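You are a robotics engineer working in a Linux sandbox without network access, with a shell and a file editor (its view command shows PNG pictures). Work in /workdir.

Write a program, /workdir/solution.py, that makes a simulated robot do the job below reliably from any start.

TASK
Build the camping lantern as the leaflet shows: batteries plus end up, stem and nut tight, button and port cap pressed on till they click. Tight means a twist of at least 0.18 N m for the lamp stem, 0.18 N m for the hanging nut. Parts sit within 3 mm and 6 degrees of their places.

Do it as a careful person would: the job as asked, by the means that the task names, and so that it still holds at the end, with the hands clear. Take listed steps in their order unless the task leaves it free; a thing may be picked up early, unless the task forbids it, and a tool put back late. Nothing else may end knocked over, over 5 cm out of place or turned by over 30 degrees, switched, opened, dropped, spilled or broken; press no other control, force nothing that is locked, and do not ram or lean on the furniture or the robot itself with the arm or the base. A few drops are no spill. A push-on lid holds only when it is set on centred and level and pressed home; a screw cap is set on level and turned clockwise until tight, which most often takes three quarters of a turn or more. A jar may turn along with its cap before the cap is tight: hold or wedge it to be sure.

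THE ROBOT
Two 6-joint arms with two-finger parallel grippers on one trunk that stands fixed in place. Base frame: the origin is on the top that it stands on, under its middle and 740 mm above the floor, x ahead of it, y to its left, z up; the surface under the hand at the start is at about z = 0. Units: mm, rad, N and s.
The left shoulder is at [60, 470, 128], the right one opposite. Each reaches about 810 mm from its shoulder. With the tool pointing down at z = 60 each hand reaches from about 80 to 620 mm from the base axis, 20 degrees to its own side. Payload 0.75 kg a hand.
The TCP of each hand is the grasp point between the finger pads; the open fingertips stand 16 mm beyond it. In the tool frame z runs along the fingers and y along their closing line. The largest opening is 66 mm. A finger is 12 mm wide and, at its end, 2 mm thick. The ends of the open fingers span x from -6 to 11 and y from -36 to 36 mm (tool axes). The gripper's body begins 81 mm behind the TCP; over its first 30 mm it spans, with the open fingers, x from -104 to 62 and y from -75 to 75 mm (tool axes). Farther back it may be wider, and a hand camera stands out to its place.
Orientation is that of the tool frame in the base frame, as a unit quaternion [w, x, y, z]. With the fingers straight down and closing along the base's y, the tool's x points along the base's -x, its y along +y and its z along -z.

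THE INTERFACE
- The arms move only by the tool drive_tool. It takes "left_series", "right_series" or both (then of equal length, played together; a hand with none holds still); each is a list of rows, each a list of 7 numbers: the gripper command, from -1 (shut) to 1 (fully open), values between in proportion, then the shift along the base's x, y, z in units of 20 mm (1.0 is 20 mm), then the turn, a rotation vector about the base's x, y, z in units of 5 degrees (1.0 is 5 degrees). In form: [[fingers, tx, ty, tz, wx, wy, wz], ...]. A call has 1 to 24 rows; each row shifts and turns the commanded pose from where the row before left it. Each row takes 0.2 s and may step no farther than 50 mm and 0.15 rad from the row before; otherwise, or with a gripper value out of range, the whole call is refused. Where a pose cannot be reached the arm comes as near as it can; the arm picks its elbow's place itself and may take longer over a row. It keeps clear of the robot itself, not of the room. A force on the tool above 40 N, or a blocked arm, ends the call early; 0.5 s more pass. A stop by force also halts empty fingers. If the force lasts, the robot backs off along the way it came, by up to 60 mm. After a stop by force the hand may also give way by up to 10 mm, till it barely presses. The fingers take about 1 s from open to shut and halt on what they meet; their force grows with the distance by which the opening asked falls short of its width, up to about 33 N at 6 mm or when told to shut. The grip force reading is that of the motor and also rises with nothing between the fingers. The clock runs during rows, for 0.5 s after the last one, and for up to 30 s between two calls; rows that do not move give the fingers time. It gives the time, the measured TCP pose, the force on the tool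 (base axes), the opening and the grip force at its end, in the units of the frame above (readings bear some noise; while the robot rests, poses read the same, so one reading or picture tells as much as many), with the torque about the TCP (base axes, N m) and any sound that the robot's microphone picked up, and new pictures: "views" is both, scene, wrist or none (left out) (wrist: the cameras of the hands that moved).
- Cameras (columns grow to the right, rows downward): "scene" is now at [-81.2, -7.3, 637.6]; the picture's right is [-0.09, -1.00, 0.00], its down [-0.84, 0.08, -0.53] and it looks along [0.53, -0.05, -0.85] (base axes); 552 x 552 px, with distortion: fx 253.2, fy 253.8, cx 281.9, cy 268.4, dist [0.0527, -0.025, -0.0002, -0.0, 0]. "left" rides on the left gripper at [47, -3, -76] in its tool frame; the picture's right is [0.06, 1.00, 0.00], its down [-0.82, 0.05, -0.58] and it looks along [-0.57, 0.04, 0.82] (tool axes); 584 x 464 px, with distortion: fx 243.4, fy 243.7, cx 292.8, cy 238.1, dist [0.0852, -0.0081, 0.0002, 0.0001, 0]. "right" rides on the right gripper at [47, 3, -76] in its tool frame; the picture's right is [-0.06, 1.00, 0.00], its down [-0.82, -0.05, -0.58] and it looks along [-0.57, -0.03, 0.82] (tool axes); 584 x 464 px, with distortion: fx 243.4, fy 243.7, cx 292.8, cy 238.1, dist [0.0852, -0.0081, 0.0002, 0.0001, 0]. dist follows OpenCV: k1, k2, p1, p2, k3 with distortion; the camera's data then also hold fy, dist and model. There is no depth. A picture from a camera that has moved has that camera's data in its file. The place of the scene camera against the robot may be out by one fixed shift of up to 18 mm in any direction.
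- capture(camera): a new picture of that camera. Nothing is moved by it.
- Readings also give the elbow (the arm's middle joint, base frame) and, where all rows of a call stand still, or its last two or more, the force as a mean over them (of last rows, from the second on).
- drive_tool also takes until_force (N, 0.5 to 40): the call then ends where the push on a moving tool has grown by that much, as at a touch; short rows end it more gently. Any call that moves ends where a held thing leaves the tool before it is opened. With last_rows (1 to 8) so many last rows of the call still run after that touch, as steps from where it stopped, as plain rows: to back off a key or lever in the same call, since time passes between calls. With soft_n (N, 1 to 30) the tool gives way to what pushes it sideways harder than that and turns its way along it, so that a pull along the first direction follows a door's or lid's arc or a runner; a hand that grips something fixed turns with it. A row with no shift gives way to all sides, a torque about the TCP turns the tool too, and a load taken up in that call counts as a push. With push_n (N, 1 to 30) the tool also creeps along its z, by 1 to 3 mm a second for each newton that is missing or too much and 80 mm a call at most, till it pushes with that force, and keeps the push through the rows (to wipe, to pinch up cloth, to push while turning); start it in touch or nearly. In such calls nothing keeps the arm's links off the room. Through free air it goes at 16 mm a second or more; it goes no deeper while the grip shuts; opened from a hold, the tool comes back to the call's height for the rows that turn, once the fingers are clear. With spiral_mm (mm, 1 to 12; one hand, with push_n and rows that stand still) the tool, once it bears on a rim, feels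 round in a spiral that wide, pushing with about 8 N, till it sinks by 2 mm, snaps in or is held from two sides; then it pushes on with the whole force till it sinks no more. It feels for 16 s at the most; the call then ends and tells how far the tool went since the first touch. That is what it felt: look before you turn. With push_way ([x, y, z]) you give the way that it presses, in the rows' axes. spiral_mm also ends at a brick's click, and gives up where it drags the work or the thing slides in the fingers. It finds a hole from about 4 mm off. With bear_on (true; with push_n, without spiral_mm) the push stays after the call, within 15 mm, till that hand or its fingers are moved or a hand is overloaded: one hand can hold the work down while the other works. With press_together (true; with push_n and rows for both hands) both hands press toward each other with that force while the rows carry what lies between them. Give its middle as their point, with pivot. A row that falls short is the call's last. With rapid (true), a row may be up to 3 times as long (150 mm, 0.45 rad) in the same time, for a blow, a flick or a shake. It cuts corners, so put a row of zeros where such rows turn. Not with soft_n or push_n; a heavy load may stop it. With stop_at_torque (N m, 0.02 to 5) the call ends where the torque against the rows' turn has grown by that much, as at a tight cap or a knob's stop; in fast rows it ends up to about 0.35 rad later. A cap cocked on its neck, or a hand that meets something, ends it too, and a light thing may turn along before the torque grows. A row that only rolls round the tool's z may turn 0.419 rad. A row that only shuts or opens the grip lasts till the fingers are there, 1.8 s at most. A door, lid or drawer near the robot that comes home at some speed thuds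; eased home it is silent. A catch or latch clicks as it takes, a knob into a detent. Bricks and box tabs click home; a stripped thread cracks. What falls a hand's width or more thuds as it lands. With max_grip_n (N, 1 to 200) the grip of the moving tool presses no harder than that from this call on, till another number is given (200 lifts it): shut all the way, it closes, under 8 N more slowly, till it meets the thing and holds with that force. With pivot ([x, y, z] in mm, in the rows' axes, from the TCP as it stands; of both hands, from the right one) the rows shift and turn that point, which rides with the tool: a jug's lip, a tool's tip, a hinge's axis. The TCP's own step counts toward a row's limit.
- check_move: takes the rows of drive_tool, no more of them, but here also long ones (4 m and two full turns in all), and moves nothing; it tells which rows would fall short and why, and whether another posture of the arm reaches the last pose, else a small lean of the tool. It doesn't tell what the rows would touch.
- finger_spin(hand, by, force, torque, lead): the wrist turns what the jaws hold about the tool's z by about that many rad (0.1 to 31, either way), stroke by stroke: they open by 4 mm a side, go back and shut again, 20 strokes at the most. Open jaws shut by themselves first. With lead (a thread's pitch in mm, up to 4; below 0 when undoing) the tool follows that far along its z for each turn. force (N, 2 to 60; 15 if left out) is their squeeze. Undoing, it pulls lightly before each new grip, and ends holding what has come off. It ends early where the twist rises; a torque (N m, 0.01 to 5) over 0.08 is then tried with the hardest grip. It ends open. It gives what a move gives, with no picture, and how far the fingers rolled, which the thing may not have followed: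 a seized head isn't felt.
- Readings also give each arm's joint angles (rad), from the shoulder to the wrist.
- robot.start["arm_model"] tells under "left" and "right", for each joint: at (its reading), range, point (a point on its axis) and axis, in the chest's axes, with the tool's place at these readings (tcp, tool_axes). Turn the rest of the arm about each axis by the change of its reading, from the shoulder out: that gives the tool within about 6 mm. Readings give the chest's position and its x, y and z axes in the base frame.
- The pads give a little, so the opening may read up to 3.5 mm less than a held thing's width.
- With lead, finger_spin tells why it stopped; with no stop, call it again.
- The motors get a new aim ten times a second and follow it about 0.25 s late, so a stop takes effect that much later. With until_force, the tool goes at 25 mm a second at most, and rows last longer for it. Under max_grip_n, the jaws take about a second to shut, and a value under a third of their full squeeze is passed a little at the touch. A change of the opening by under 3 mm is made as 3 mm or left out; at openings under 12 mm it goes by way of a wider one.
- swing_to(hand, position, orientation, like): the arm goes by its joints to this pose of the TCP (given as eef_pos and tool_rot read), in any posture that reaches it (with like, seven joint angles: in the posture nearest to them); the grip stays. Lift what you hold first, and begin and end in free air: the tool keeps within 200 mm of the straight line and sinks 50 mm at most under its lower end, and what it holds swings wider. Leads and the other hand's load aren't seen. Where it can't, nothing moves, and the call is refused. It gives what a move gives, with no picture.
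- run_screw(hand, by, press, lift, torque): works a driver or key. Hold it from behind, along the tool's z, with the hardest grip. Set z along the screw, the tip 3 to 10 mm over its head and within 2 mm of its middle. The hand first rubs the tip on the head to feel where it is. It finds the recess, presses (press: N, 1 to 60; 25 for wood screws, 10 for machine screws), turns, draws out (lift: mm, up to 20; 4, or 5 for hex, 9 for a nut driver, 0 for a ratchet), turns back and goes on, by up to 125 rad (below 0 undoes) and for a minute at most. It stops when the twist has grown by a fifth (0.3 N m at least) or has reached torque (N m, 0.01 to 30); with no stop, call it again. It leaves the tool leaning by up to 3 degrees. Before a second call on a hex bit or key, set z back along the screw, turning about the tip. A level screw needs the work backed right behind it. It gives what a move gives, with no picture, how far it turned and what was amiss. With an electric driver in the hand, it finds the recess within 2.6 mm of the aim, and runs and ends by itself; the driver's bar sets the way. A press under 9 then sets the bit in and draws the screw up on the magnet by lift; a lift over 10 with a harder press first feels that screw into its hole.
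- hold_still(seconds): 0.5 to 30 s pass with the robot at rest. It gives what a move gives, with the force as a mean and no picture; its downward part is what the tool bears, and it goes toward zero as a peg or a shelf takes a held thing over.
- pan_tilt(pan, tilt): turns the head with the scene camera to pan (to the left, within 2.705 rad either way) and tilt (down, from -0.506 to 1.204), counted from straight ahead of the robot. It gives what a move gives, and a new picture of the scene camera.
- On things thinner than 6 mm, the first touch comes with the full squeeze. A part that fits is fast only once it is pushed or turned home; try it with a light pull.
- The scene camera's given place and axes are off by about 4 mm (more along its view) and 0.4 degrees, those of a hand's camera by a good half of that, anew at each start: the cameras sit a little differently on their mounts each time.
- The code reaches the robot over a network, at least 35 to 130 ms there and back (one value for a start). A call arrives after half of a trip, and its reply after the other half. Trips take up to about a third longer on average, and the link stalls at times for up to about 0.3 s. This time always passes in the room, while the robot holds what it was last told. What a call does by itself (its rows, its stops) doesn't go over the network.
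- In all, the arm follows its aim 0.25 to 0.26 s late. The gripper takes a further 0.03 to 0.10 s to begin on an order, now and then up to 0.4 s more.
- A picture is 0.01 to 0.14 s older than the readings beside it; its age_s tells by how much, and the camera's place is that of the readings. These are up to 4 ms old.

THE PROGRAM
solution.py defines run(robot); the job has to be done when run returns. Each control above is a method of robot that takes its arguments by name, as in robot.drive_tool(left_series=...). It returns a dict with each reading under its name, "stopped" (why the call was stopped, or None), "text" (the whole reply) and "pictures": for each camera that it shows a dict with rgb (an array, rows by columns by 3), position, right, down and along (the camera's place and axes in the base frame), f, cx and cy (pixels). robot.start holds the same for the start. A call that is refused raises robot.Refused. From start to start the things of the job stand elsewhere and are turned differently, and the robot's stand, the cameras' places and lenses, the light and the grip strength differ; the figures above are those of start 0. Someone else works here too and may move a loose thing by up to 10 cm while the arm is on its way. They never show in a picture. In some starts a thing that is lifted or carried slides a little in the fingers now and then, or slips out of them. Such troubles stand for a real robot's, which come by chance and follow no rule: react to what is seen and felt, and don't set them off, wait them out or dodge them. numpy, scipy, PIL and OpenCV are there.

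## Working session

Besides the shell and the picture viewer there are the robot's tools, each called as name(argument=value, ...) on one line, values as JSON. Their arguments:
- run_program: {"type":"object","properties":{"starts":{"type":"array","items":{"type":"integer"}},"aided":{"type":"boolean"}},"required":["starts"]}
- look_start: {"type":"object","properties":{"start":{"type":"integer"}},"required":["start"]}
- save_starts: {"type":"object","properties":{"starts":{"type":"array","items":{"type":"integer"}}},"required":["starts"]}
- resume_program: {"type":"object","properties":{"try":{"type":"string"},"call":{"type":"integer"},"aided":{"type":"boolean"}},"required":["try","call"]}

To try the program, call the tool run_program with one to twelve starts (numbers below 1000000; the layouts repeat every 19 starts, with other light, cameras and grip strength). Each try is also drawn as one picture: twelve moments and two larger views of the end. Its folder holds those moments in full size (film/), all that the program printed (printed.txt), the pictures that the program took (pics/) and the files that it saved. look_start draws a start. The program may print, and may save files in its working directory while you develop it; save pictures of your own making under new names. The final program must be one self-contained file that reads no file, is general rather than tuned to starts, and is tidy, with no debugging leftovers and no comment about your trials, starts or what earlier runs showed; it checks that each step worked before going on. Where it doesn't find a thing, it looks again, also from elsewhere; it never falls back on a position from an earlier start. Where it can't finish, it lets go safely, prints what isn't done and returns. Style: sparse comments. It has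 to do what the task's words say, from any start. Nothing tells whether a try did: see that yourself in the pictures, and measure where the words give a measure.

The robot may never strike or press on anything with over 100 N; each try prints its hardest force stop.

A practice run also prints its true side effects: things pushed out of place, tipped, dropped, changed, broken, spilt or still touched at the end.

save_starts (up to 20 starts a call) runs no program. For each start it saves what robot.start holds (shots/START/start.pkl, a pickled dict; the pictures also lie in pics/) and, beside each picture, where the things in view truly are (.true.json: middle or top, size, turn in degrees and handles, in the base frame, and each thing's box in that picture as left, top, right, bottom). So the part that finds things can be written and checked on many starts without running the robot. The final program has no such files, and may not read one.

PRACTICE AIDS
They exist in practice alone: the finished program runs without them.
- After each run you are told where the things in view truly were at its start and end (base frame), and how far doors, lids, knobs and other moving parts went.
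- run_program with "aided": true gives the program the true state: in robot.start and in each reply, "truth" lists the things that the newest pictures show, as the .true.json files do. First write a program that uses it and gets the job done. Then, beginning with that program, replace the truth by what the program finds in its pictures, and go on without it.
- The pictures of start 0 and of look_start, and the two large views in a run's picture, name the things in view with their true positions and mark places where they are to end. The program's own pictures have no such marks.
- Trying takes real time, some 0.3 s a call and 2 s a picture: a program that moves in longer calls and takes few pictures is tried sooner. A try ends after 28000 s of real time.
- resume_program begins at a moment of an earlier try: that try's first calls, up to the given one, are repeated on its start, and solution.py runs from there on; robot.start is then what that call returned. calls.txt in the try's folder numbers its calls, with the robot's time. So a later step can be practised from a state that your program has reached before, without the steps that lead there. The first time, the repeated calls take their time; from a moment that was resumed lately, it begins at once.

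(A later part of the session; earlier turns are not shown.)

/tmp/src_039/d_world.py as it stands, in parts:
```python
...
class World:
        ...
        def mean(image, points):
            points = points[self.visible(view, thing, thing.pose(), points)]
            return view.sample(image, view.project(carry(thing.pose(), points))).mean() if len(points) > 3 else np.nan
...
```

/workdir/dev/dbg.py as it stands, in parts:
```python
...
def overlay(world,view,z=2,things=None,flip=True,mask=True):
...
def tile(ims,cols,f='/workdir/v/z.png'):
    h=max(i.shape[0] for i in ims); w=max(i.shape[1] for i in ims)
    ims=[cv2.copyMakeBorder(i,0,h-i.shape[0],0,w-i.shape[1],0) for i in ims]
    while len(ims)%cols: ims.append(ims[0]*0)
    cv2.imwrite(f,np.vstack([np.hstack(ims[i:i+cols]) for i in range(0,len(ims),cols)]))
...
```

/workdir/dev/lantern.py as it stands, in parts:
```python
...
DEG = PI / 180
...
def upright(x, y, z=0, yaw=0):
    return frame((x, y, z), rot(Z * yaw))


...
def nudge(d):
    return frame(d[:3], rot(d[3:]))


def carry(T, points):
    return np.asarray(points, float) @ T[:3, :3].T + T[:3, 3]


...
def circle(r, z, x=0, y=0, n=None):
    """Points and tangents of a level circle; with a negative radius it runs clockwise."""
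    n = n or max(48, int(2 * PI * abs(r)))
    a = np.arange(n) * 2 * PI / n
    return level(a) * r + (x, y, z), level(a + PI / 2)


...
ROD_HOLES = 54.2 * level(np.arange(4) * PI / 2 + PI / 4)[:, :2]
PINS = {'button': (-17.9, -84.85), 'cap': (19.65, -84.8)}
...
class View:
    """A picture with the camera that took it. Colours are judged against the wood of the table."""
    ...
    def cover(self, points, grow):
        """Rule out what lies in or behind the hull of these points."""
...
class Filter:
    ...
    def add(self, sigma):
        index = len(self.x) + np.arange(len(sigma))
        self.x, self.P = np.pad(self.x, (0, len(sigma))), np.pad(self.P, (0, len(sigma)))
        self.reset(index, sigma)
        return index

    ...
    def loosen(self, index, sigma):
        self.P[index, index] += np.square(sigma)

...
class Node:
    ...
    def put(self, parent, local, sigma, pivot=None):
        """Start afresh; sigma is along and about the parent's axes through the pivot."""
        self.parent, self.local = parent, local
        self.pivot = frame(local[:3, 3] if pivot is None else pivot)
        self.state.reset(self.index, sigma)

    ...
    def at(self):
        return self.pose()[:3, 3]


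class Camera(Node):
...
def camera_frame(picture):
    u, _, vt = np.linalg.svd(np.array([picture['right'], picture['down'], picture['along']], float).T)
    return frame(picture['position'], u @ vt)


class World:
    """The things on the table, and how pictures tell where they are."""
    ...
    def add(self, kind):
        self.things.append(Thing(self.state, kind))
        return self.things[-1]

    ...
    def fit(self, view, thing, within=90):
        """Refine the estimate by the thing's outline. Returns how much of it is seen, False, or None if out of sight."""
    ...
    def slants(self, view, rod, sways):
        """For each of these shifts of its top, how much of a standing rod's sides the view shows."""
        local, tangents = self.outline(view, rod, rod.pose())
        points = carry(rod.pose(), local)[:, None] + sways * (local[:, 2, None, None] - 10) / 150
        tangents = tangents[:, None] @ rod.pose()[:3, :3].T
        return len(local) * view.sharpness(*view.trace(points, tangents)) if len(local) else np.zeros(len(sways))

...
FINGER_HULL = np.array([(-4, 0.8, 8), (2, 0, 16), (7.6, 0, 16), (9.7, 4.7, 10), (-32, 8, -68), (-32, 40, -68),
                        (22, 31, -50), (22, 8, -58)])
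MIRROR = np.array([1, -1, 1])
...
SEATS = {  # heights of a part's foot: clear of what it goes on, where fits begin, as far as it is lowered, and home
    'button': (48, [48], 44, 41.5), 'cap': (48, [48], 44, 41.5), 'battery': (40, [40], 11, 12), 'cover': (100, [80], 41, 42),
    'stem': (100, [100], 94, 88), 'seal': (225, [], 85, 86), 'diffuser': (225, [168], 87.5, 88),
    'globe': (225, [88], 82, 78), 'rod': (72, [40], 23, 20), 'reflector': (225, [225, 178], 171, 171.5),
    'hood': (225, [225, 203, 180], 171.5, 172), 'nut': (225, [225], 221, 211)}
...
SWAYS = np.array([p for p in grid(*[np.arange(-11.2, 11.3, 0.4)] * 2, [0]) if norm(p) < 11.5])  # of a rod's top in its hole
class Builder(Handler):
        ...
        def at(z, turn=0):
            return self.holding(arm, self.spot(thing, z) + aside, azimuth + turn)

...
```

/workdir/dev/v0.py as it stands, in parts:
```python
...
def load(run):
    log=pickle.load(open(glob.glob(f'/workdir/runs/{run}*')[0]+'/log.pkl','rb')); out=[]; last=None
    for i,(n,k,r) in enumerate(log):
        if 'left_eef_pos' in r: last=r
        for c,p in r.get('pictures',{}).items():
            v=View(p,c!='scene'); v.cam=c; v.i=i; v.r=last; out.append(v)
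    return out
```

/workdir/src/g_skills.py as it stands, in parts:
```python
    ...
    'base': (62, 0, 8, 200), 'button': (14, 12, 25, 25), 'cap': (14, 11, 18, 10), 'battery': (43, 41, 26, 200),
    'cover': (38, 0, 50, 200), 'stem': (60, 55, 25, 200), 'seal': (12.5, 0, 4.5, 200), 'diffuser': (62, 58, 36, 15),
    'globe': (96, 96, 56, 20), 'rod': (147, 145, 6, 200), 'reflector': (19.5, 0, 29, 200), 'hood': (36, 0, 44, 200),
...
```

```bash
cd /workdir; cmp solution.py keep/lantern_056.py && echo same; ls runs/056_start154; ls runs/056_start154/pics | wc -l; ls runs/056_start154/pics | tail -14; tail -22 runs/056_start154/calls.txt | cut -c1-260; wc -c runs/056_*/printed.txt; grep -ci "snap\|click" runs/056_*/calls.txt
```

```text
same
calls.txt
film
film.png
pics
printed.txt
solution.py
562
978_left.json
978_left.png
979_right.json
979_right.png
983_left.json
983_left.png
984_right.json
984_right.png
990_left.json
990_left.png
991_right.json
991_right.png
996_left.json
996_left.png
1615 2498.8 s drive_tool
1616 2500.2 s drive_tool
1617 2501.6 s drive_tool
1618 2503.1 s drive_tool
1619 2505.1 s drive_tool
1620 2510.6 s drive_tool
1621 2514.3 s drive_tool
1622 2514.4 s capture
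1623 2520.1 s drive_tool
1624 2521.1 s drive_tool
1625 2521.1 s capture
1626 2529.5 s drive_tool
1627 2533.2 s drive_tool
1628 2533.3 s capture
1629 2539.6 s drive_tool
1630 2542.0 s drive_tool
1631 2542.1 s capture
1632 2550.6 s drive_tool
1633 2555.9 s drive_tool
1634 2557.9 s drive_tool
1635 2565.4 s drive_tool
1636 2569.2 s drive_tool
0 runs/056_start152/printed.txt
0 runs/056_start153/printed.txt
0 runs/056_start154/printed.txt
0 runs/056_start155/printed.txt
0 runs/056_start156/printed.txt
0 runs/056_start157/printed.txt
0 runs/056_start158/printed.txt
0 runs/056_start159/printed.txt
0 runs/056_start160/printed.txt
0 runs/056_start161/printed.txt
0 runs/056_start162/printed.txt
0 runs/056_start163/printed.txt
0 total
runs/056_start152/calls.txt:0
runs/056_start153/calls.txt:0
runs/056_start154/calls.txt:0
runs/056_start155/calls.txt:0
runs/056_start156/calls.txt:0
runs/056_start157/calls.txt:0
runs/056_start158/calls.txt:0
runs/056_start159/calls.txt:0
runs/056_start160/calls.txt:0
runs/056_start161/calls.txt:0
runs/056_start162/calls.txt:0
runs/056_start163/calls.txt:0
```

View /workdir/runs/056_start154/film.png

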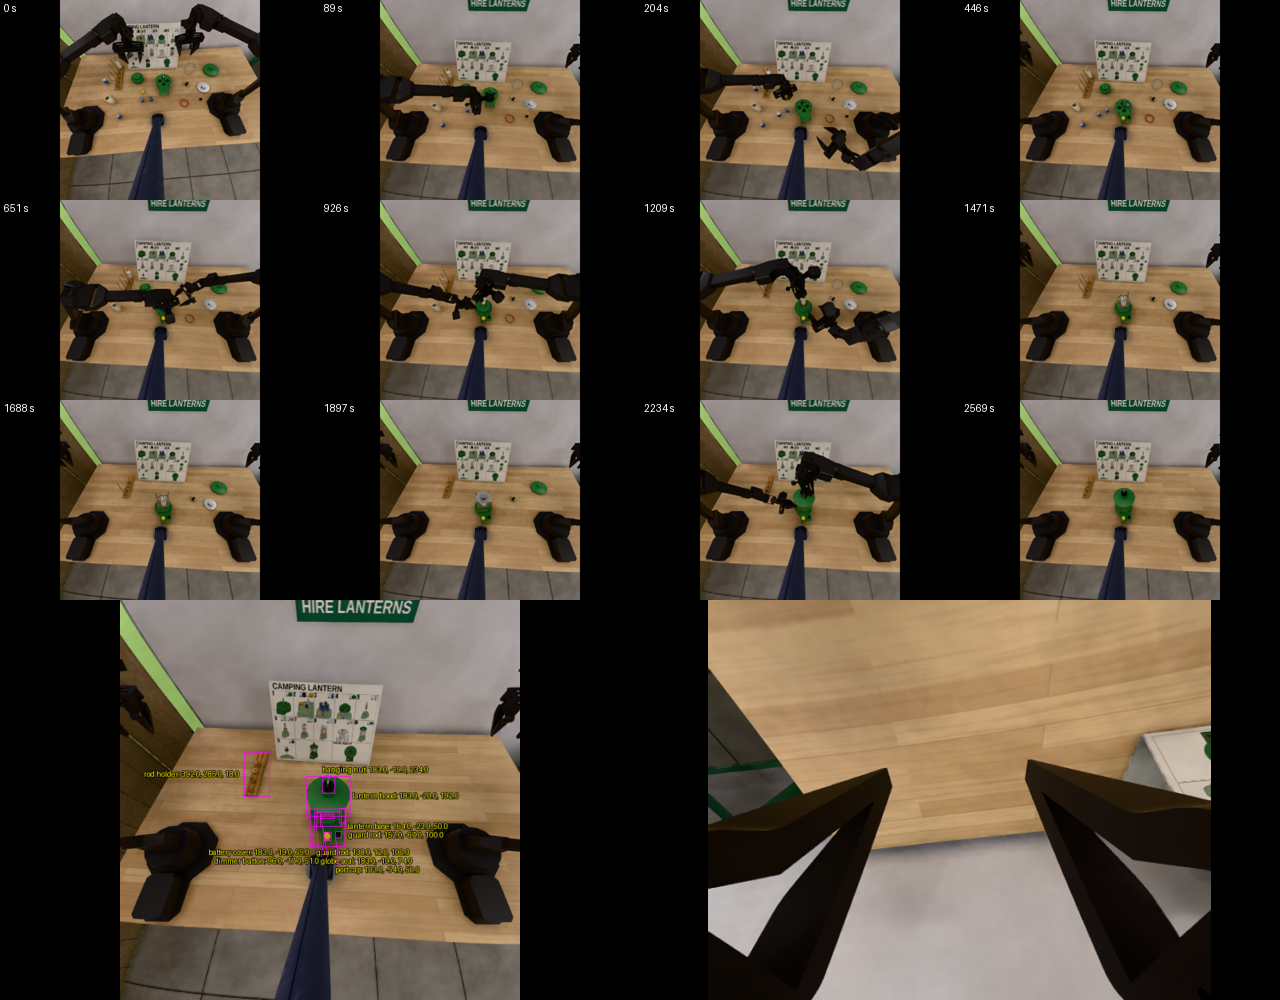

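```bash
cd /workdir/dev; cat > off.py <<'E'
import numpy as np
def rods(D):
    for s,(b,yaw,cs,R) in D.items():
        a=np.radians(yaw); c=np.mean(cs+[np.array(b)+20*np.array([-np.sin(a),np.cos(a)])],0)
        H=c+54.2*np.array([[np.cos(a+np.pi/4+k*np.pi/2),np.sin(a+np.pi/4+k*np.pi/2)] for k in range(4)])
        print(s,[round(float(np.linalg.norm(H-r,axis=1).min()),1) for r in R])
if __name__=='__main__': rods({
152:((243,26),-18,[(249,44),(249,45),(249,45)],[(274,-4),(201,19),(224,93),(298,69)]),
153:((187,-10),-42,[(200,6),(200,5),(200,5)],[(204,-50),(146,1),(197,59),(255,8)]),
154:((164,-23),-80,[(183,-19),(183,-19),(183,-19)],[(152,-67),(138,12),(214,26),(228,-50)]),
155:((184,17),-95,[(204,16)]*3,[(162,-20),(168,58),(245,51)]),
156:((175,-17),-95,[(195,-19),(195,-18),(195,-18)],[(154,-54),(160,23),(236,17)]),
157:((226,30),-68,[(245,38),(244,38),(244,38)],[(223,-13),(194,59),(266,88)]),
158:((210,-25),83,[(190,-22),(190,-23),(190,-23)],[(233,11),(147,-56),(156,20)]),
159:((258,27),63,[(240,37),(240,36),(240,36)],[(292,52),(188,19),(224,88)]),
160:((196,-32),31,[(185,-16),(185,-15),(185,-15)],[(238,-28),(133,-3),(198,37)]),
161:((234,39),-57,[(251,50),(250,50),(250,50)],[(240,-3),(197,61),(262,103)]),
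162:((171,-11),-117,[(189,-21),(188,-20),(188,-20)],[(137,-37),(172,31),(240,-4)]),
163:((230,37),-88,[(250,38)]*3,[(213,-3),(210,75),(287,77)])})
E
python off.py
cat > last.py <<'E'
import sys,glob,cv2,numpy as np,os
run=sys.argv[1]; ks=[int(k) for k in sys.argv[2].split(',')]; ims=[]
for s in sys.argv[3:]:
    fs=sorted(glob.glob(f'/workdir/runs/{run}_start{s}/pics/*.png'),key=lambda f:int(os.path.basename(f).split('_')[0]))
    for k in ks:
        im=cv2.imread(fs[k])[::-1,::-1][20:,110:470].copy(); im=cv2.resize(im,None,fx=.85,fy=.85,interpolation=cv2.INTER_AREA)
        cv2.putText(im,s+' '+os.path.basename(fs[k])[:-4],(4,16),0,.5,(0,255,255),2); ims.append(im)
n=6 if len(ims)>8 else 4
while len(ims)%n: ims.append(ims[0]*0)
cv2.imwrite('/workdir/v/z.png',np.vstack([np.hstack(ims[i:i+n]) for i in range(0,len(ims),n)]))
E
python last.py 056 -1 $(seq 152 163)
```

```text
152 [0.6, 1.2, 0.4, 0.8]
153 [1.5, 1.4, 0.4, 0.8]
154 [3.5, 0.8, 0.8, 0.5]
155 [1.1, 1.3, 0.6]
156 [0.9, 0.2, 0.8]
157 [1.0, 0.5, 0.5]
158 [0.4, 0.3, 0.7]
159 [1.1, 0.7, 0.7]
160 [0.4, 1.0, 0.5]
161 [0.8, 0.5, 0.3]
162 [0.1, 0.4, 0.5]
163 [1.3, 0.4, 0.6]
```

View /workdir/v/z.png

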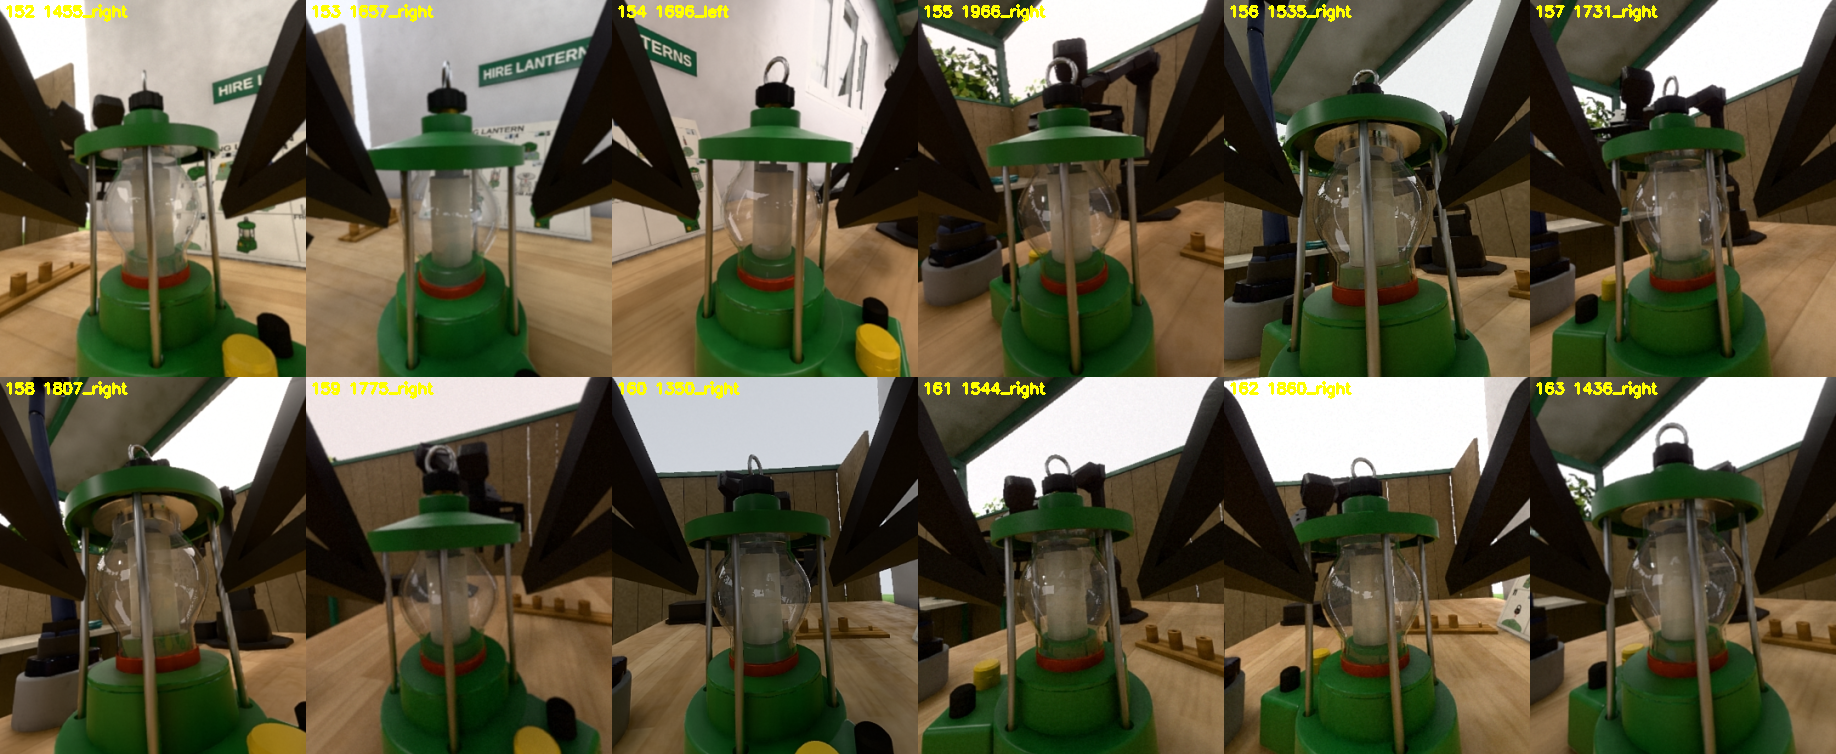

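```bash
cd /workdir/dev; ls ../runs/056_start154/pics/*.png | xargs -n1 basename | sort -n | tail -45 | tr '\n' ' '; python last.py 056 -12,-11,-10,-9,-8,-7,-6,-5,-4,-3,-2,-1 154; cat ../runs/056_start154/pics/1696_left.json; cat dbg.py | head -60
```

```text
1412_left.png 1414_right.png 1415_left.png 1420_right.png 1421_left.png 1456_right.png 1457_left.png 1463_scene.png 1465_right.png 1467_right.png 1469_right.png 1472_right.png 1476_right.png 1482_right.png 1483_left.png 1485_right.png 1486_left.png 1499_right.png 1500_left.png 1505_right.png 1506_left.png 1515_right.png 1525_right.png 1534_right.png 1543_right.png 1552_right.png 1560_right.png 1572_right.png 1583_right.png 1622_scene.png 1625_left.png 1629_right.png 1632_left.png 1637_right.png 1644_right.png 1647_right.png 1658_left.png 1660_right.png 1663_left.png 1668_right.png 1671_right.png 1687_scene.png 1690_left.png 1693_right.png 1696_left.png {"position": [78.3, 133.9, 176.8], "right": [0.7813, 0.6209, -0.0636], "down": [0.1122, -0.0395, 0.9929], "along": [0.614, -0.7829, -0.1005], "f": 243.4, "cx": 292.8, "cy": 238.1, "fy": 243.7, "dist": [0.0852, -0.0081, 0.0002, 0.0001, 0], "model": "radial", "age_s": 0.022}import sys,glob,pickle,json
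from lantern import *
np.set_printoptions(suppress=True,linewidth=220,precision=2,legacy='1.25')
def loadlog(run): return pickle.load(open(glob.glob(f'/workdir/runs/{run}*')[0]+'/log.pkl','rb'))
def overlay(world,view,z=2,things=None,flip=True,mask=True):
    im=np.clip(view.rgb[...,::-1],0,255).astype(np.uint8).copy()
    if mask: im[np.isfinite(view.range)]=(im[np.isfinite(view.range)]*.7+(50,0,0)).astype(np.uint8)
    im=cv2.resize(im,None,fx=z,fy=z,interpolation=cv2.INTER_CUBIC)
    for t in (things or world.things):
        if t.known:
            p,_=world.outline(view,t,t.pose())
            for u in view.project(carry(t.pose(),p)): cv2.circle(im,tuple(np.round(((u+.5)*z-.5)*8).astype(int)),6,(255,0,255),-1,cv2.LINE_AA,3)
    return np.ascontiguousarray(im[::-1,::-1]) if flip else im
def tile(ims,cols,f='/workdir/v/z.png'):
    h=max(i.shape[0] for i in ims); w=max(i.shape[1] for i in ims)
    ims=[cv2.copyMakeBorder(i,0,h-i.shape[0],0,w-i.shape[1],0) for i in ims]
    while len(ims)%cols: ims.append(ims[0]*0)
    cv2.imwrite(f,np.vstack([np.hstack(ims[i:i+cols]) for i in range(0,len(ims),cols)]))
def zoom(world,view,t,size=440,pad=1.15,dots=True):
    uv=view.project(carry(t.pose(),t.shape.cloud)); c=(uv.max(0)+uv.min(0))/2; h=(uv.max(0)-uv.min(0)).max()/2*pad+3; z=size/2/h
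    s=1 if view.camera.parent is None else -1
    M=np.array([[s*z,0,size/2-s*z*c[0]],[0,s*z,size/2-s*z*c[1]]])
    im=cv2.warpAffine((255*(np.clip(view.rgb[...,::-1],0,255)/255)**.8).astype(np.uint8),M,(size,size),flags=cv2.INTER_CUBIC)
    if dots:
        p,_=world.outline(view,t,t.pose())
        for u in view.project(carry(t.pose(),p))@M[:,:2].T+M[:,2]: cv2.circle(im,tuple(np.round(u*8).astype(int)),8,(255,0,255),-1,cv2.LINE_AA,3)
    return im
def plot(panels,f='/workdir/v/z.png',w=1200,h=190):
    out=[]; cols=[(200,0,0),(0,0,220),(0,150,0),(0,0,0),(200,0,200),(0,160,200)]
    for ys in panels:
        im=np.full((h,w,3),255,np.uint8); lo=min(np.min(y) for y in ys); hi=max(np.max(y) for y in ys)+1e-6; n=max(len(y) for y in ys)
        st=10**np.floor(np.log10((hi-lo)/1.5)); 
        for g in np.arange(np.ceil(lo/st),hi/st)*st:
            v=int(h-8-(g-lo)/(hi-lo)*(h-16)); cv2.line(im,(40,v),(w,v),(225,225,225)); cv2.putText(im,'%g'%round(g,3),(0,v+3),0,.35,(0,0,0))
        for y,c in zip(ys,cols):
            p=np.c_[45+np.arange(len(y))*(w-50)/n,h-8-(np.array(y)-lo)/(hi-lo)*(h-16)].astype(np.int32); cv2.polylines(im,[p],False,c,1,cv2.LINE_AA)
            for q in p: cv2.circle(im,tuple(map(int,q)),2,c,-1)
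        im[-1]=0; out.append(im)
    cv2.imwrite(f,np.vstack(out))
def scatter(sets,lim,size=400):
    im=np.full((size,size,3),255,np.uint8); cols=[(200,0,0),(0,0,220),(0,150,0)]
    for g in np.arange(-4,4.1,.25):
        u=int(size/2+g/lim*size/2); c=(0,0,0) if g==0 else (190,)*3 if g%1==0 else (232,)*3; cv2.line(im,(u,0),(u,size),c); cv2.line(im,(0,u),(size,u),c)
    cv2.line(im,(0,size),(size,0),(150,)*3)
    for (x,y),c in zip(sets,cols):
        for a,b in zip(x,y): cv2.circle(im,(int(size/2+a/lim*size/2),int(size/2-b/lim*size/2)),2,c,-1)
    return imTraceback (most recent call last):
  File "/workdir/dev/last.py", line 10, in <module>
    cv2.imwrite('/workdir/v/z.png',np.vstack([np.hstack(ims[i:i+n]) for i in range(0,len(ims),n)]))
                                              ~~~~~~~~~^^^^^^^^^^^^
    return _nx.concatenate(arrs, 1, dtype=dtype, casting=casting)
           ~~~~~~~~~~~~~~~^^^^^^^^^^^^^^^^^^^^^^^^^^^^^^^^^^^^^^^
ValueError: all the input array dimensions except for the concatenation axis must match exactly, but along dimension 0, the array at index 0 has size 377 and the array at index 2 has size 452
```

View /workdir/v/z.png

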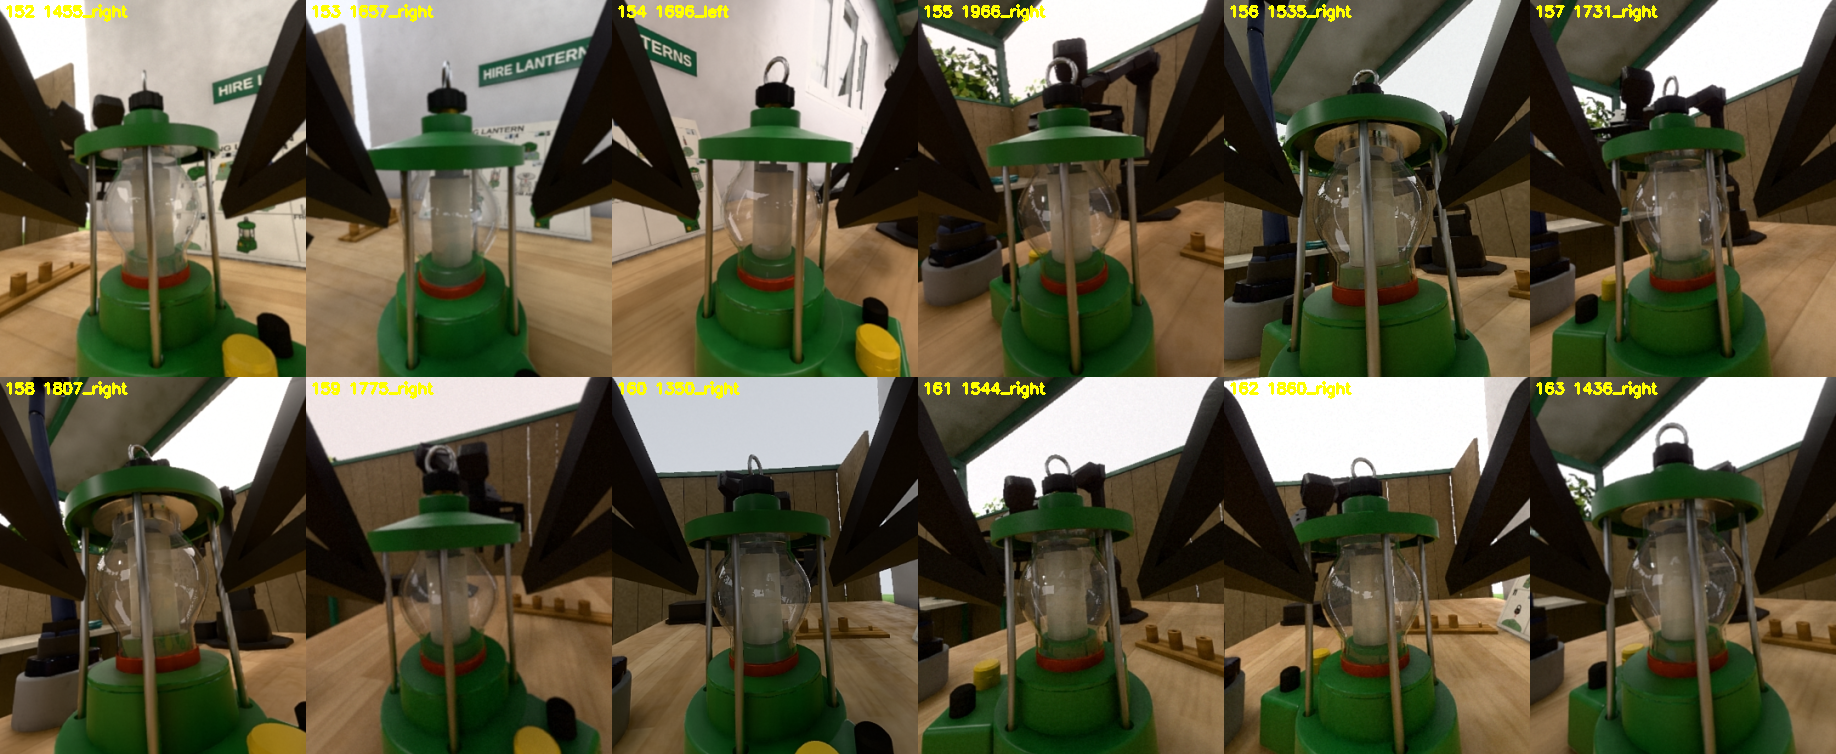

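```bash
cd /workdir/dev; cat > side.py <<'E'
from dbg import *
import os
def pics(run): return sorted(glob.glob(f'/workdir/runs/{run}/pics/*.png'),key=lambda f:int(os.path.basename(f).split('_')[0]))
def setup(f,c,yaw):
    p=json.load(open(f[:-4]+'.json')); p['rgb']=cv2.imread(f)[...,::-1]
    best=None
    for k in range(14):
        w=World(); rng=np.random.default_rng(k)
        T=camera_frame(p); T=T@nudge(rng.normal(0,1,6)*(6,6,6,.03,.03,.03)*(k>0))
        cam=Camera(w.state,None,T,np.array([12,12,12,.05,.05,.05])); v=View(p,cam)
        # fingers
        lens=np.eye(4); lens[:3,3]=(47,3*(1 if 'right' in f else -1),-76); s=1 if 'left' in f else -1
        lens[:3,:3]=camera_frame(dict(position=[0,0,0],right=[.06*s,1,0],down=[-.82,.05*s,-.58],along=[-.57,.035*s,.82]))[:3,:3]
        tool=T@inv(lens); fin=FINGER_HULL+Y*33
        for q in (fin,fin*MIRROR): v.cover(carry(tool,q),8)
        b=w.add('base'); b.put(None,upright(*c,0,yaw*DEG),np.zeros(6)); b.found=True; parts=[b]
        for kind in ('cover','hood','button','cap','nut','diffuser','globe'):
            t=w.add(kind); t.put(b,upright(*PINS.get(kind,(0,0)),SEATS[kind][3]),np.array([.3,.3,.7,.005,.005,0])); t.found=t.fitted=True; parts.append(t)
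        rods=[]
        for h in ROD_HOLES:
            t=w.add('rod'); t.put(b,upright(*h,20),np.zeros(6)); t.found=t.fitted=True; rods.append(t)
        for t in (parts[:3] if k%2 else parts[2::-1]): w.fit(v,t)
        w.state.loosen(cam.index,np.array([2,2,2,.01,.01,.01]))
        sup=[w.fit(v,t) or 0 for t in parts[:6]]
        if not best or sum(sup[:3])>best[0]: best=(sum(sup[:3]),w,v,rods)
        if best[0]>2.1: break
    return best
def heat(sc):
    im=np.zeros((57,57)); ij=np.round((SWAYS[:,:2]+11.2)/.4).astype(int); im[56-ij[:,0],56-ij[:,1]]=(sc-sc.min())/max(np.ptp(sc),10)
    im=cv2.applyColorMap(cv2.resize((im*255).astype(np.uint8),(85,85)),cv2.COLORMAP_JET); cv2.circle(im,(42,42),19,(255,255,255)); return im
if __name__=='__main__':
    run=sys.argv[1]; x,y,yaw=map(float,sys.argv[2].split(',')); ims=[]
    for group in sys.argv[3:]:
        S=[]
        for n in group.split(','):
            f=pics(run)[int(n)] if n[0]=='-' else glob.glob(f'/workdir/runs/{run}/pics/{n}_*.png')[0]
            sup,w,v,rods=setup(f,(x,y),yaw); sc=[w.slants(v,r,SWAYS) for r in rods]; S.append(sc)
            im=cv2.resize(overlay(w,v,1,mask=False)[20:,110:470],(340,420)); cv2.putText(im,'%s %.2f'%(os.path.basename(f)[:-4],sup),(4,16),0,.5,(0,255,255),2)
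            ims.append(np.vstack([im,np.hstack([heat(s) for s in sc])]))
        sw=SWAYS[np.argmax(np.sum(S,0)-.03*(SWAYS**2).sum(1),1)]
        print(group,[(r.at[:2].round().tolist(),s[:2].round(1).tolist()) for r,s in zip(rods,sw)])
    tile(ims,5)
E
time python side.py 056_start154 183.2,-19.2,-80 1625,1629,1632,1637 1658,1660,1663 1690,1693,1696
```

```text
1625,1629,1632,1637 [([228.0, -50.0], [1.2, -0.4]), ([214.0, 25.0], [2.8, -0.4]), ([139.0, 12.0], [-0.8, 0.4]), ([152.0, -64.0], [-7.2, 3.6])]
1658,1660,1663 [([228.0, -50.0], [0.4, -0.8]), ([214.0, 25.0], [2.8, -0.8]), ([139.0, 12.0], [-0.4, 0.0]), ([152.0, -64.0], [-6.8, 1.6])]
1690,1693,1696 [([228.0, -50.0], [0.4, -1.2]), ([214.0, 25.0], [2.8, -0.8]), ([139.0, 12.0], [-0.4, 0.4]), ([152.0, -64.0], [-0.8, -5.2])]
real	0m5.062s
user	0m5.041s
sys	0m0.296s
```

View /workdir/v/z.png

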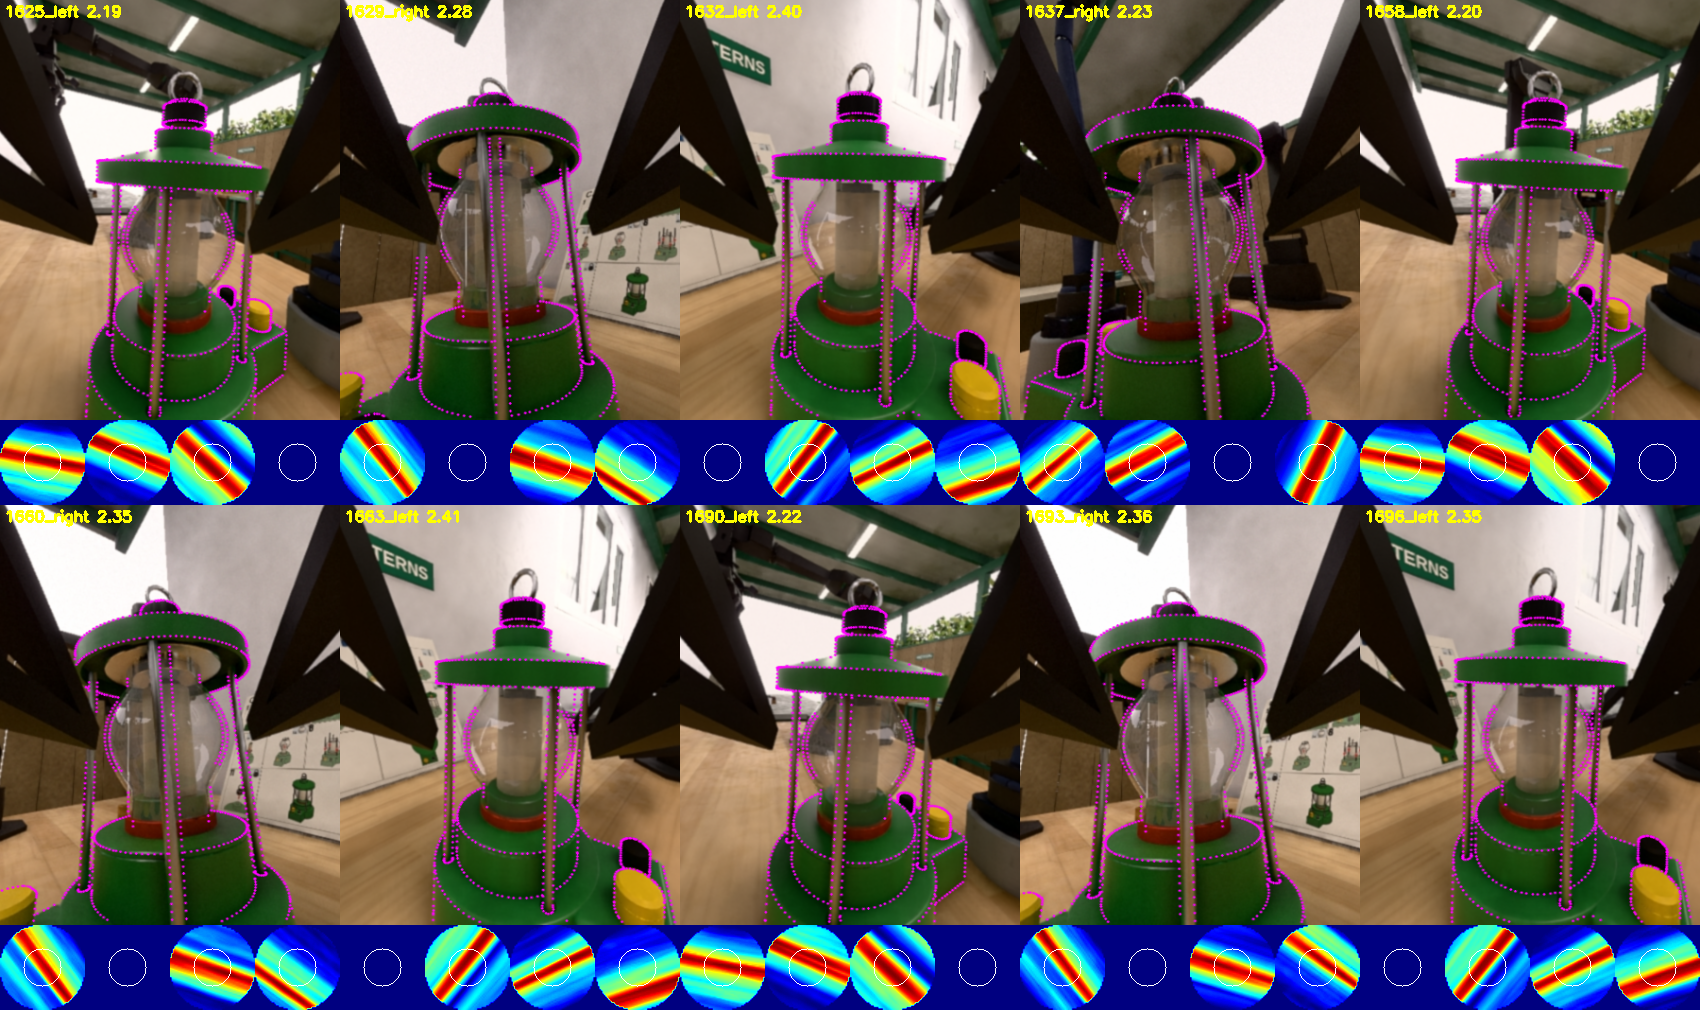

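```bash
cd /workdir/dev; for a in "152 249,44.7,-18" "153 200.1,5.2,-42" "155 204,15.8,-95" "156 195,-18.4,-95" "157 244.4,37.9,-68" "158 190,-22.6,83" "159 240,36.3,63" "160 185.2,-15.2,31" "161 250.4,50,-57" "162 188.5,-20.3,-117" "163 250,37.9,-88"; do set -- $a; echo -n "$1 "; ls ../runs/056_start$1/pics/*.png | xargs -n1 basename | sort -n | tail -12 | sed 's/_\(.\).*/\1/' | tr '\n' ' '; echo; python side.py 056_start$1 $2 -4,-3,-2,-1 | cut -c13-; done; grep -h SWAYS ../runs/*/printed.txt | cut -d' ' -f3- | tr ' ' '\n' | sort -n | awk '{h[int($1*2)/2]++} END{for(k in h) print k,h[k]}' | sort -n | tr '\n' ';'
```

```text
152 1335l 1342l 1353l 1364l 1373l 1386l 1400l 1442s 1445l 1448r 1452l 1455r 
[([297.0, 69.0], [1.6, -1.2]), ([224.0, 93.0], [1.6, 0.4]), ([201.0, 20.0], [0.8, -1.6]), ([274.0, -4.0], [0.8, 1.6])]
153 1527l 1537l 1546l 1556l 1565l 1577l 1590l 1643s 1646l 1649r 1652l 1657r 
[([254.0, 8.0], [0.8, -0.4]), ([197.0, 59.0], [0.4, -0.4]), ([146.0, 2.0], [-1.2, -1.2]), ([203.0, -49.0], [0.8, -1.2])]
155 1838l 1849l 1862l 1871l 1881l 1892l 1909l 1952s 1955l 1958r 1962l 1966r 
[([239.0, -26.0], [0.8, 0.0]), ([246.0, 51.0], [1.2, 0.4]), ([169.0, 57.0], [-0.4, 1.2]), ([162.0, -19.0], [0.4, -0.4])]
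156 1414r 1426r 1435r 1444r 1453r 1464r 1479r 1520s 1523l 1526r 1530l 1535r 
[([230.0, -60.0], [-0.4, -0.8]), ([237.0, 16.0], [0.4, 2.0]), ([160.0, 23.0], [-0.4, 0.4]), ([153.0, -53.0], [0.4, 0.0])]
157 1595l 1604l 1614l 1623l 1632l 1643l 1654l 1718s 1721l 1725r 1728l 1731r 
[([294.0, 17.0], [1.2, 0.8]), ([266.0, 88.0], [1.2, 0.8]), ([195.0, 59.0], [0.0, -0.4]), ([223.0, -12.0], [1.2, -1.6])]
158 1690r 1698r 1707r 1716r 1724r 1735r 1748r 1790s 1793l 1797r 1802l 1807r 
[([157.0, 20.0], [-0.4, 0.0]), ([147.0, -56.0], [-0.4, 0.4]), ([223.0, -65.0], [0.4, -0.4]), ([233.0, 11.0], [0.8, 0.4])]
159 1659l 1669l 1678l 1688l 1697l 1709l 1722l 1763s 1766l 1769r 1772l 1775r 
[([223.0, 88.0], [0.0, -0.4]), ([188.0, 20.0], [-0.4, -1.6]), ([257.0, -15.0], [0.4, -2.0]), ([292.0, 53.0], [0.4, 0.8])]
160 1227r 1235r 1244r 1256r 1266r 1278r 1289r 1337s 1340l 1343r 1348l 1350r 
[([198.0, 37.0], [1.2, 0.4]), ([133.0, -2.0], [0.4, 0.4]), ([172.0, -68.0], [-0.8, 0.8]), ([238.0, -28.0], [0.8, 0.0])]
161 1434l 1442l 1452l 1461l 1470l 1481l 1493l 1533s 1536l 1539r 1542l 1544r 
[([303.0, 39.0], [0.8, 1.6]), ([262.0, 103.0], [0.8, 0.0]), ([197.0, 61.0], [-0.8, -0.4]), ([239.0, -3.0], [-0.4, 0.4])]
162 1740r 1752r 1760r 1770r 1780r 1790r 1802r 1844s 1847l 1850r 1855l 1860r 
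[([205.0, -72.0], [0.4, -0.8]), ([240.0, -4.0], [0.8, -0.8]), ([172.0, 31.0], [1.2, 0.4]), ([137.0, -37.0], [0.0, 1.6])]
163 1320l 1329l 1338l 1347l 1357l 1369l 1380l 1420s 1423l 1427r 1432l 1436r 
[([290.0, 1.0], [0.4, 0.0]), ([287.0, 78.0], [0.8, -1.6]), ([210.0, 75.0], [-0.8, 0.0]), ([213.0, -2.0], [-0.8, -1.2])]
0 1;0.5 4;1 3;
```

```bash
cd /workdir/dev; cat > bat.py <<'E'
from side import *
run=sys.argv[1]; ims=[]
for s in sys.argv[2:]:
    fs=pics(f'{run}_start{s}'); sc=[i for i,f in enumerate(fs) if 'scene' in f]
    print(s,len(sc),*[os.path.basename(fs[i]).split('_')[0] for i in sc])
    def blue(f):
        im=cv2.imread(f).astype(float)[200:]; return ((im[...,0]>1.6*im[...,2]+10)&(im[...,0]>1.15*im[...,1])&(im[...,1]>1.25*im[...,2])&(im[...,0]>70)).sum()
    b=[blue(fs[i]) for i in sc]; k=max(n for n in range(len(sc)) if blue(fs[sc[n]-1])+blue(fs[sc[n]-2])>0 and n<len(sc)-11)
    big=[i for i in range(sc[-12]) if 'scene' not in fs[i] and (lambda im:((im[...,0]>1.8*im[...,2]+10)&(im[...,0]>1.2*im[...,1])&(im[...,1]>1.4*im[...,2])&(im[...,0]>70)).sum())(cv2.imread(fs[i]).astype(float))>1500]
    i=next(i for i in sc if i>big[-1])-2
    im=cv2.imread(fs[i])[::-1,::-1][200:,130:450].copy(); cv2.putText(im,s+' '+os.path.basename(fs[i])[:-4],(4,16),0,.5,(0,255,255),2); ims.append(im)
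tile(ims,4)
E
python bat.py 056 $(seq 152 163)
```

```text
152 25 000 009 010 018 033 073 100 190 259 311 366 417 468 525 641 699 757 834 943 1004 1063 1138 1200 1268 1442
153 23 000 008 009 024 039 107 170 223 273 326 376 429 551 609 676 757 961 1022 1091 1332 1398 1465 1643
154 26 000 008 009 024 039 079 105 162 278 336 400 453 505 556 673 733 872 955 1011 1073 1156 1213 1395 1463 1622 1687
155 41 000 008 009 017 028 039 081 116 156 181 210 264 320 341 381 382 432 482 534 587 639 756 784 785 786 787 788 841 842 843 902 1041 1166 1254 1348 1413 1460 1560 1701 1767 1952
156 24 000 009 010 025 040 071 133 189 240 289 338 386 438 560 619 677 771 963 1073 1128 1215 1286 1352 1520
157 27 000 008 009 024 032 072 096 159 183 243 299 350 404 455 503 643 701 763 862 1074 1155 1257 1376 1393 1452 1518 1718
158 27 000 007 008 016 028 056 119 175 234 281 330 379 433 548 602 660 739 830 999 1051 1247 1502 1574 1612 1613 1622 1790
159 26 000 007 008 016 028 070 113 137 194 253 306 366 416 464 519 632 690 749 839 918 1063 1119 1276 1530 1595 1763
160 27 000 008 009 024 039 066 126 189 240 292 350 401 460 574 635 697 701 705 709 779 842 915 968 1031 1090 1155 1337
161 25 000 008 009 024 039 086 114 171 230 280 332 384 441 505 623 683 751 839 914 962 1064 1249 1308 1370 1533
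162 30 000 008 009 024 039 080 108 174 232 337 388 439 490 545 571 702 764 840 920 982 1062 1184 1273 1353 1366 1379 1545 1605 1670 1844
163 24 000 008 009 024 039 104 174 201 255 311 363 416 470 590 643 706 777 929 997 1051 1123 1178 1253 1420
```

View /workdir/v/z.png

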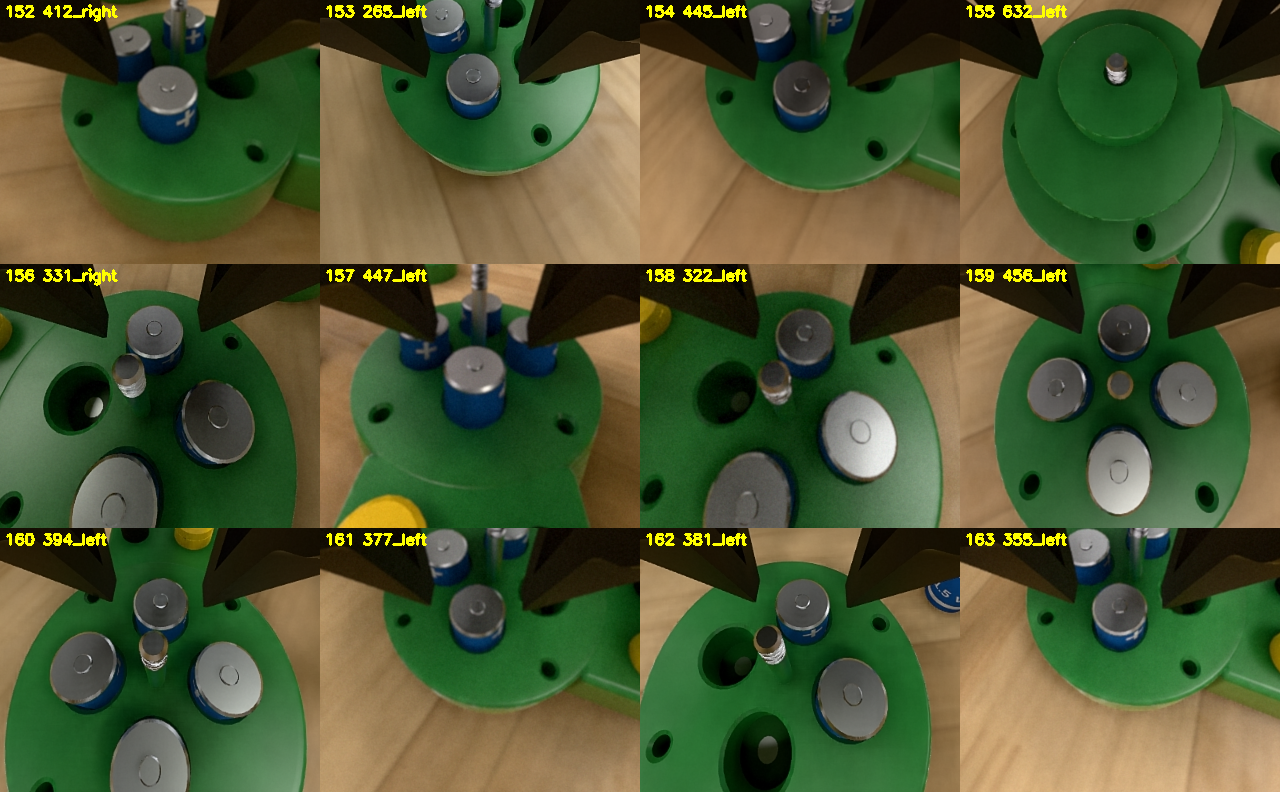

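```bash
cd /workdir/dev; cat > at.py <<'E'
"""at.py RUN start:n[-k] ... : k pictures before number n"""
from side import *
ims=[]
for a in sys.argv[2:]:
    s,n=a.split(':'); n,k=(n.split('-')+['0'])[:2]; fs=pics(f'{sys.argv[1]}_start{s}')
    i=min(range(len(fs)),key=lambda i:abs(int(os.path.basename(fs[i]).split('_')[0])-int(n)))-int(k)
    im=cv2.imread(fs[i]); im=im[:440] if 'scene' in fs[i] else im[::-1,::-1][80:,50:534]
    im=cv2.resize(im,(340,270),interpolation=cv2.INTER_AREA); cv2.putText(im,s+' '+os.path.basename(fs[i])[:-4],(4,16),0,.5,(0,255,255),2); ims.append(im)
tile(ims,5)
E
python at.py 056 152:468-2 153:376-2 154:505-2 155:587-2 156:386-2 158:379-2 161:441-2 162:490-2 163:416-2 155:341 155:381-1 155:382 155:756 155:784-2 155:784-1 155:784 155:788 155:841-1 155:843 160:705; ls ../runs/056_start155/pics/*.png | xargs -n1 basename | sort -n | sed 's/_\(.\).*/\1/' | awk '$1+0>315 && $1+0<440 || $1+0>750 && $1+0<905' | tr '\n' ' '
```

```text
320s 323l 325l 328l 341s 344l 347l 349l 353l 360l 362l 381s 382s 385r 387r 390r 395r 401r 402l 405r 406l 425r 426l 432s 434r 436r 756s 759r 761r 764r 768r 777r 778l 784s 785s 786s 787s 788s 791l 794l 799r 803l 806r 809l 812r 820l 824l 831r 833r 836l 839r 841s 842s 843s 845l 847l 850l 855l 859l 860r 868l 869r 893l 894r 902s 904r 
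```

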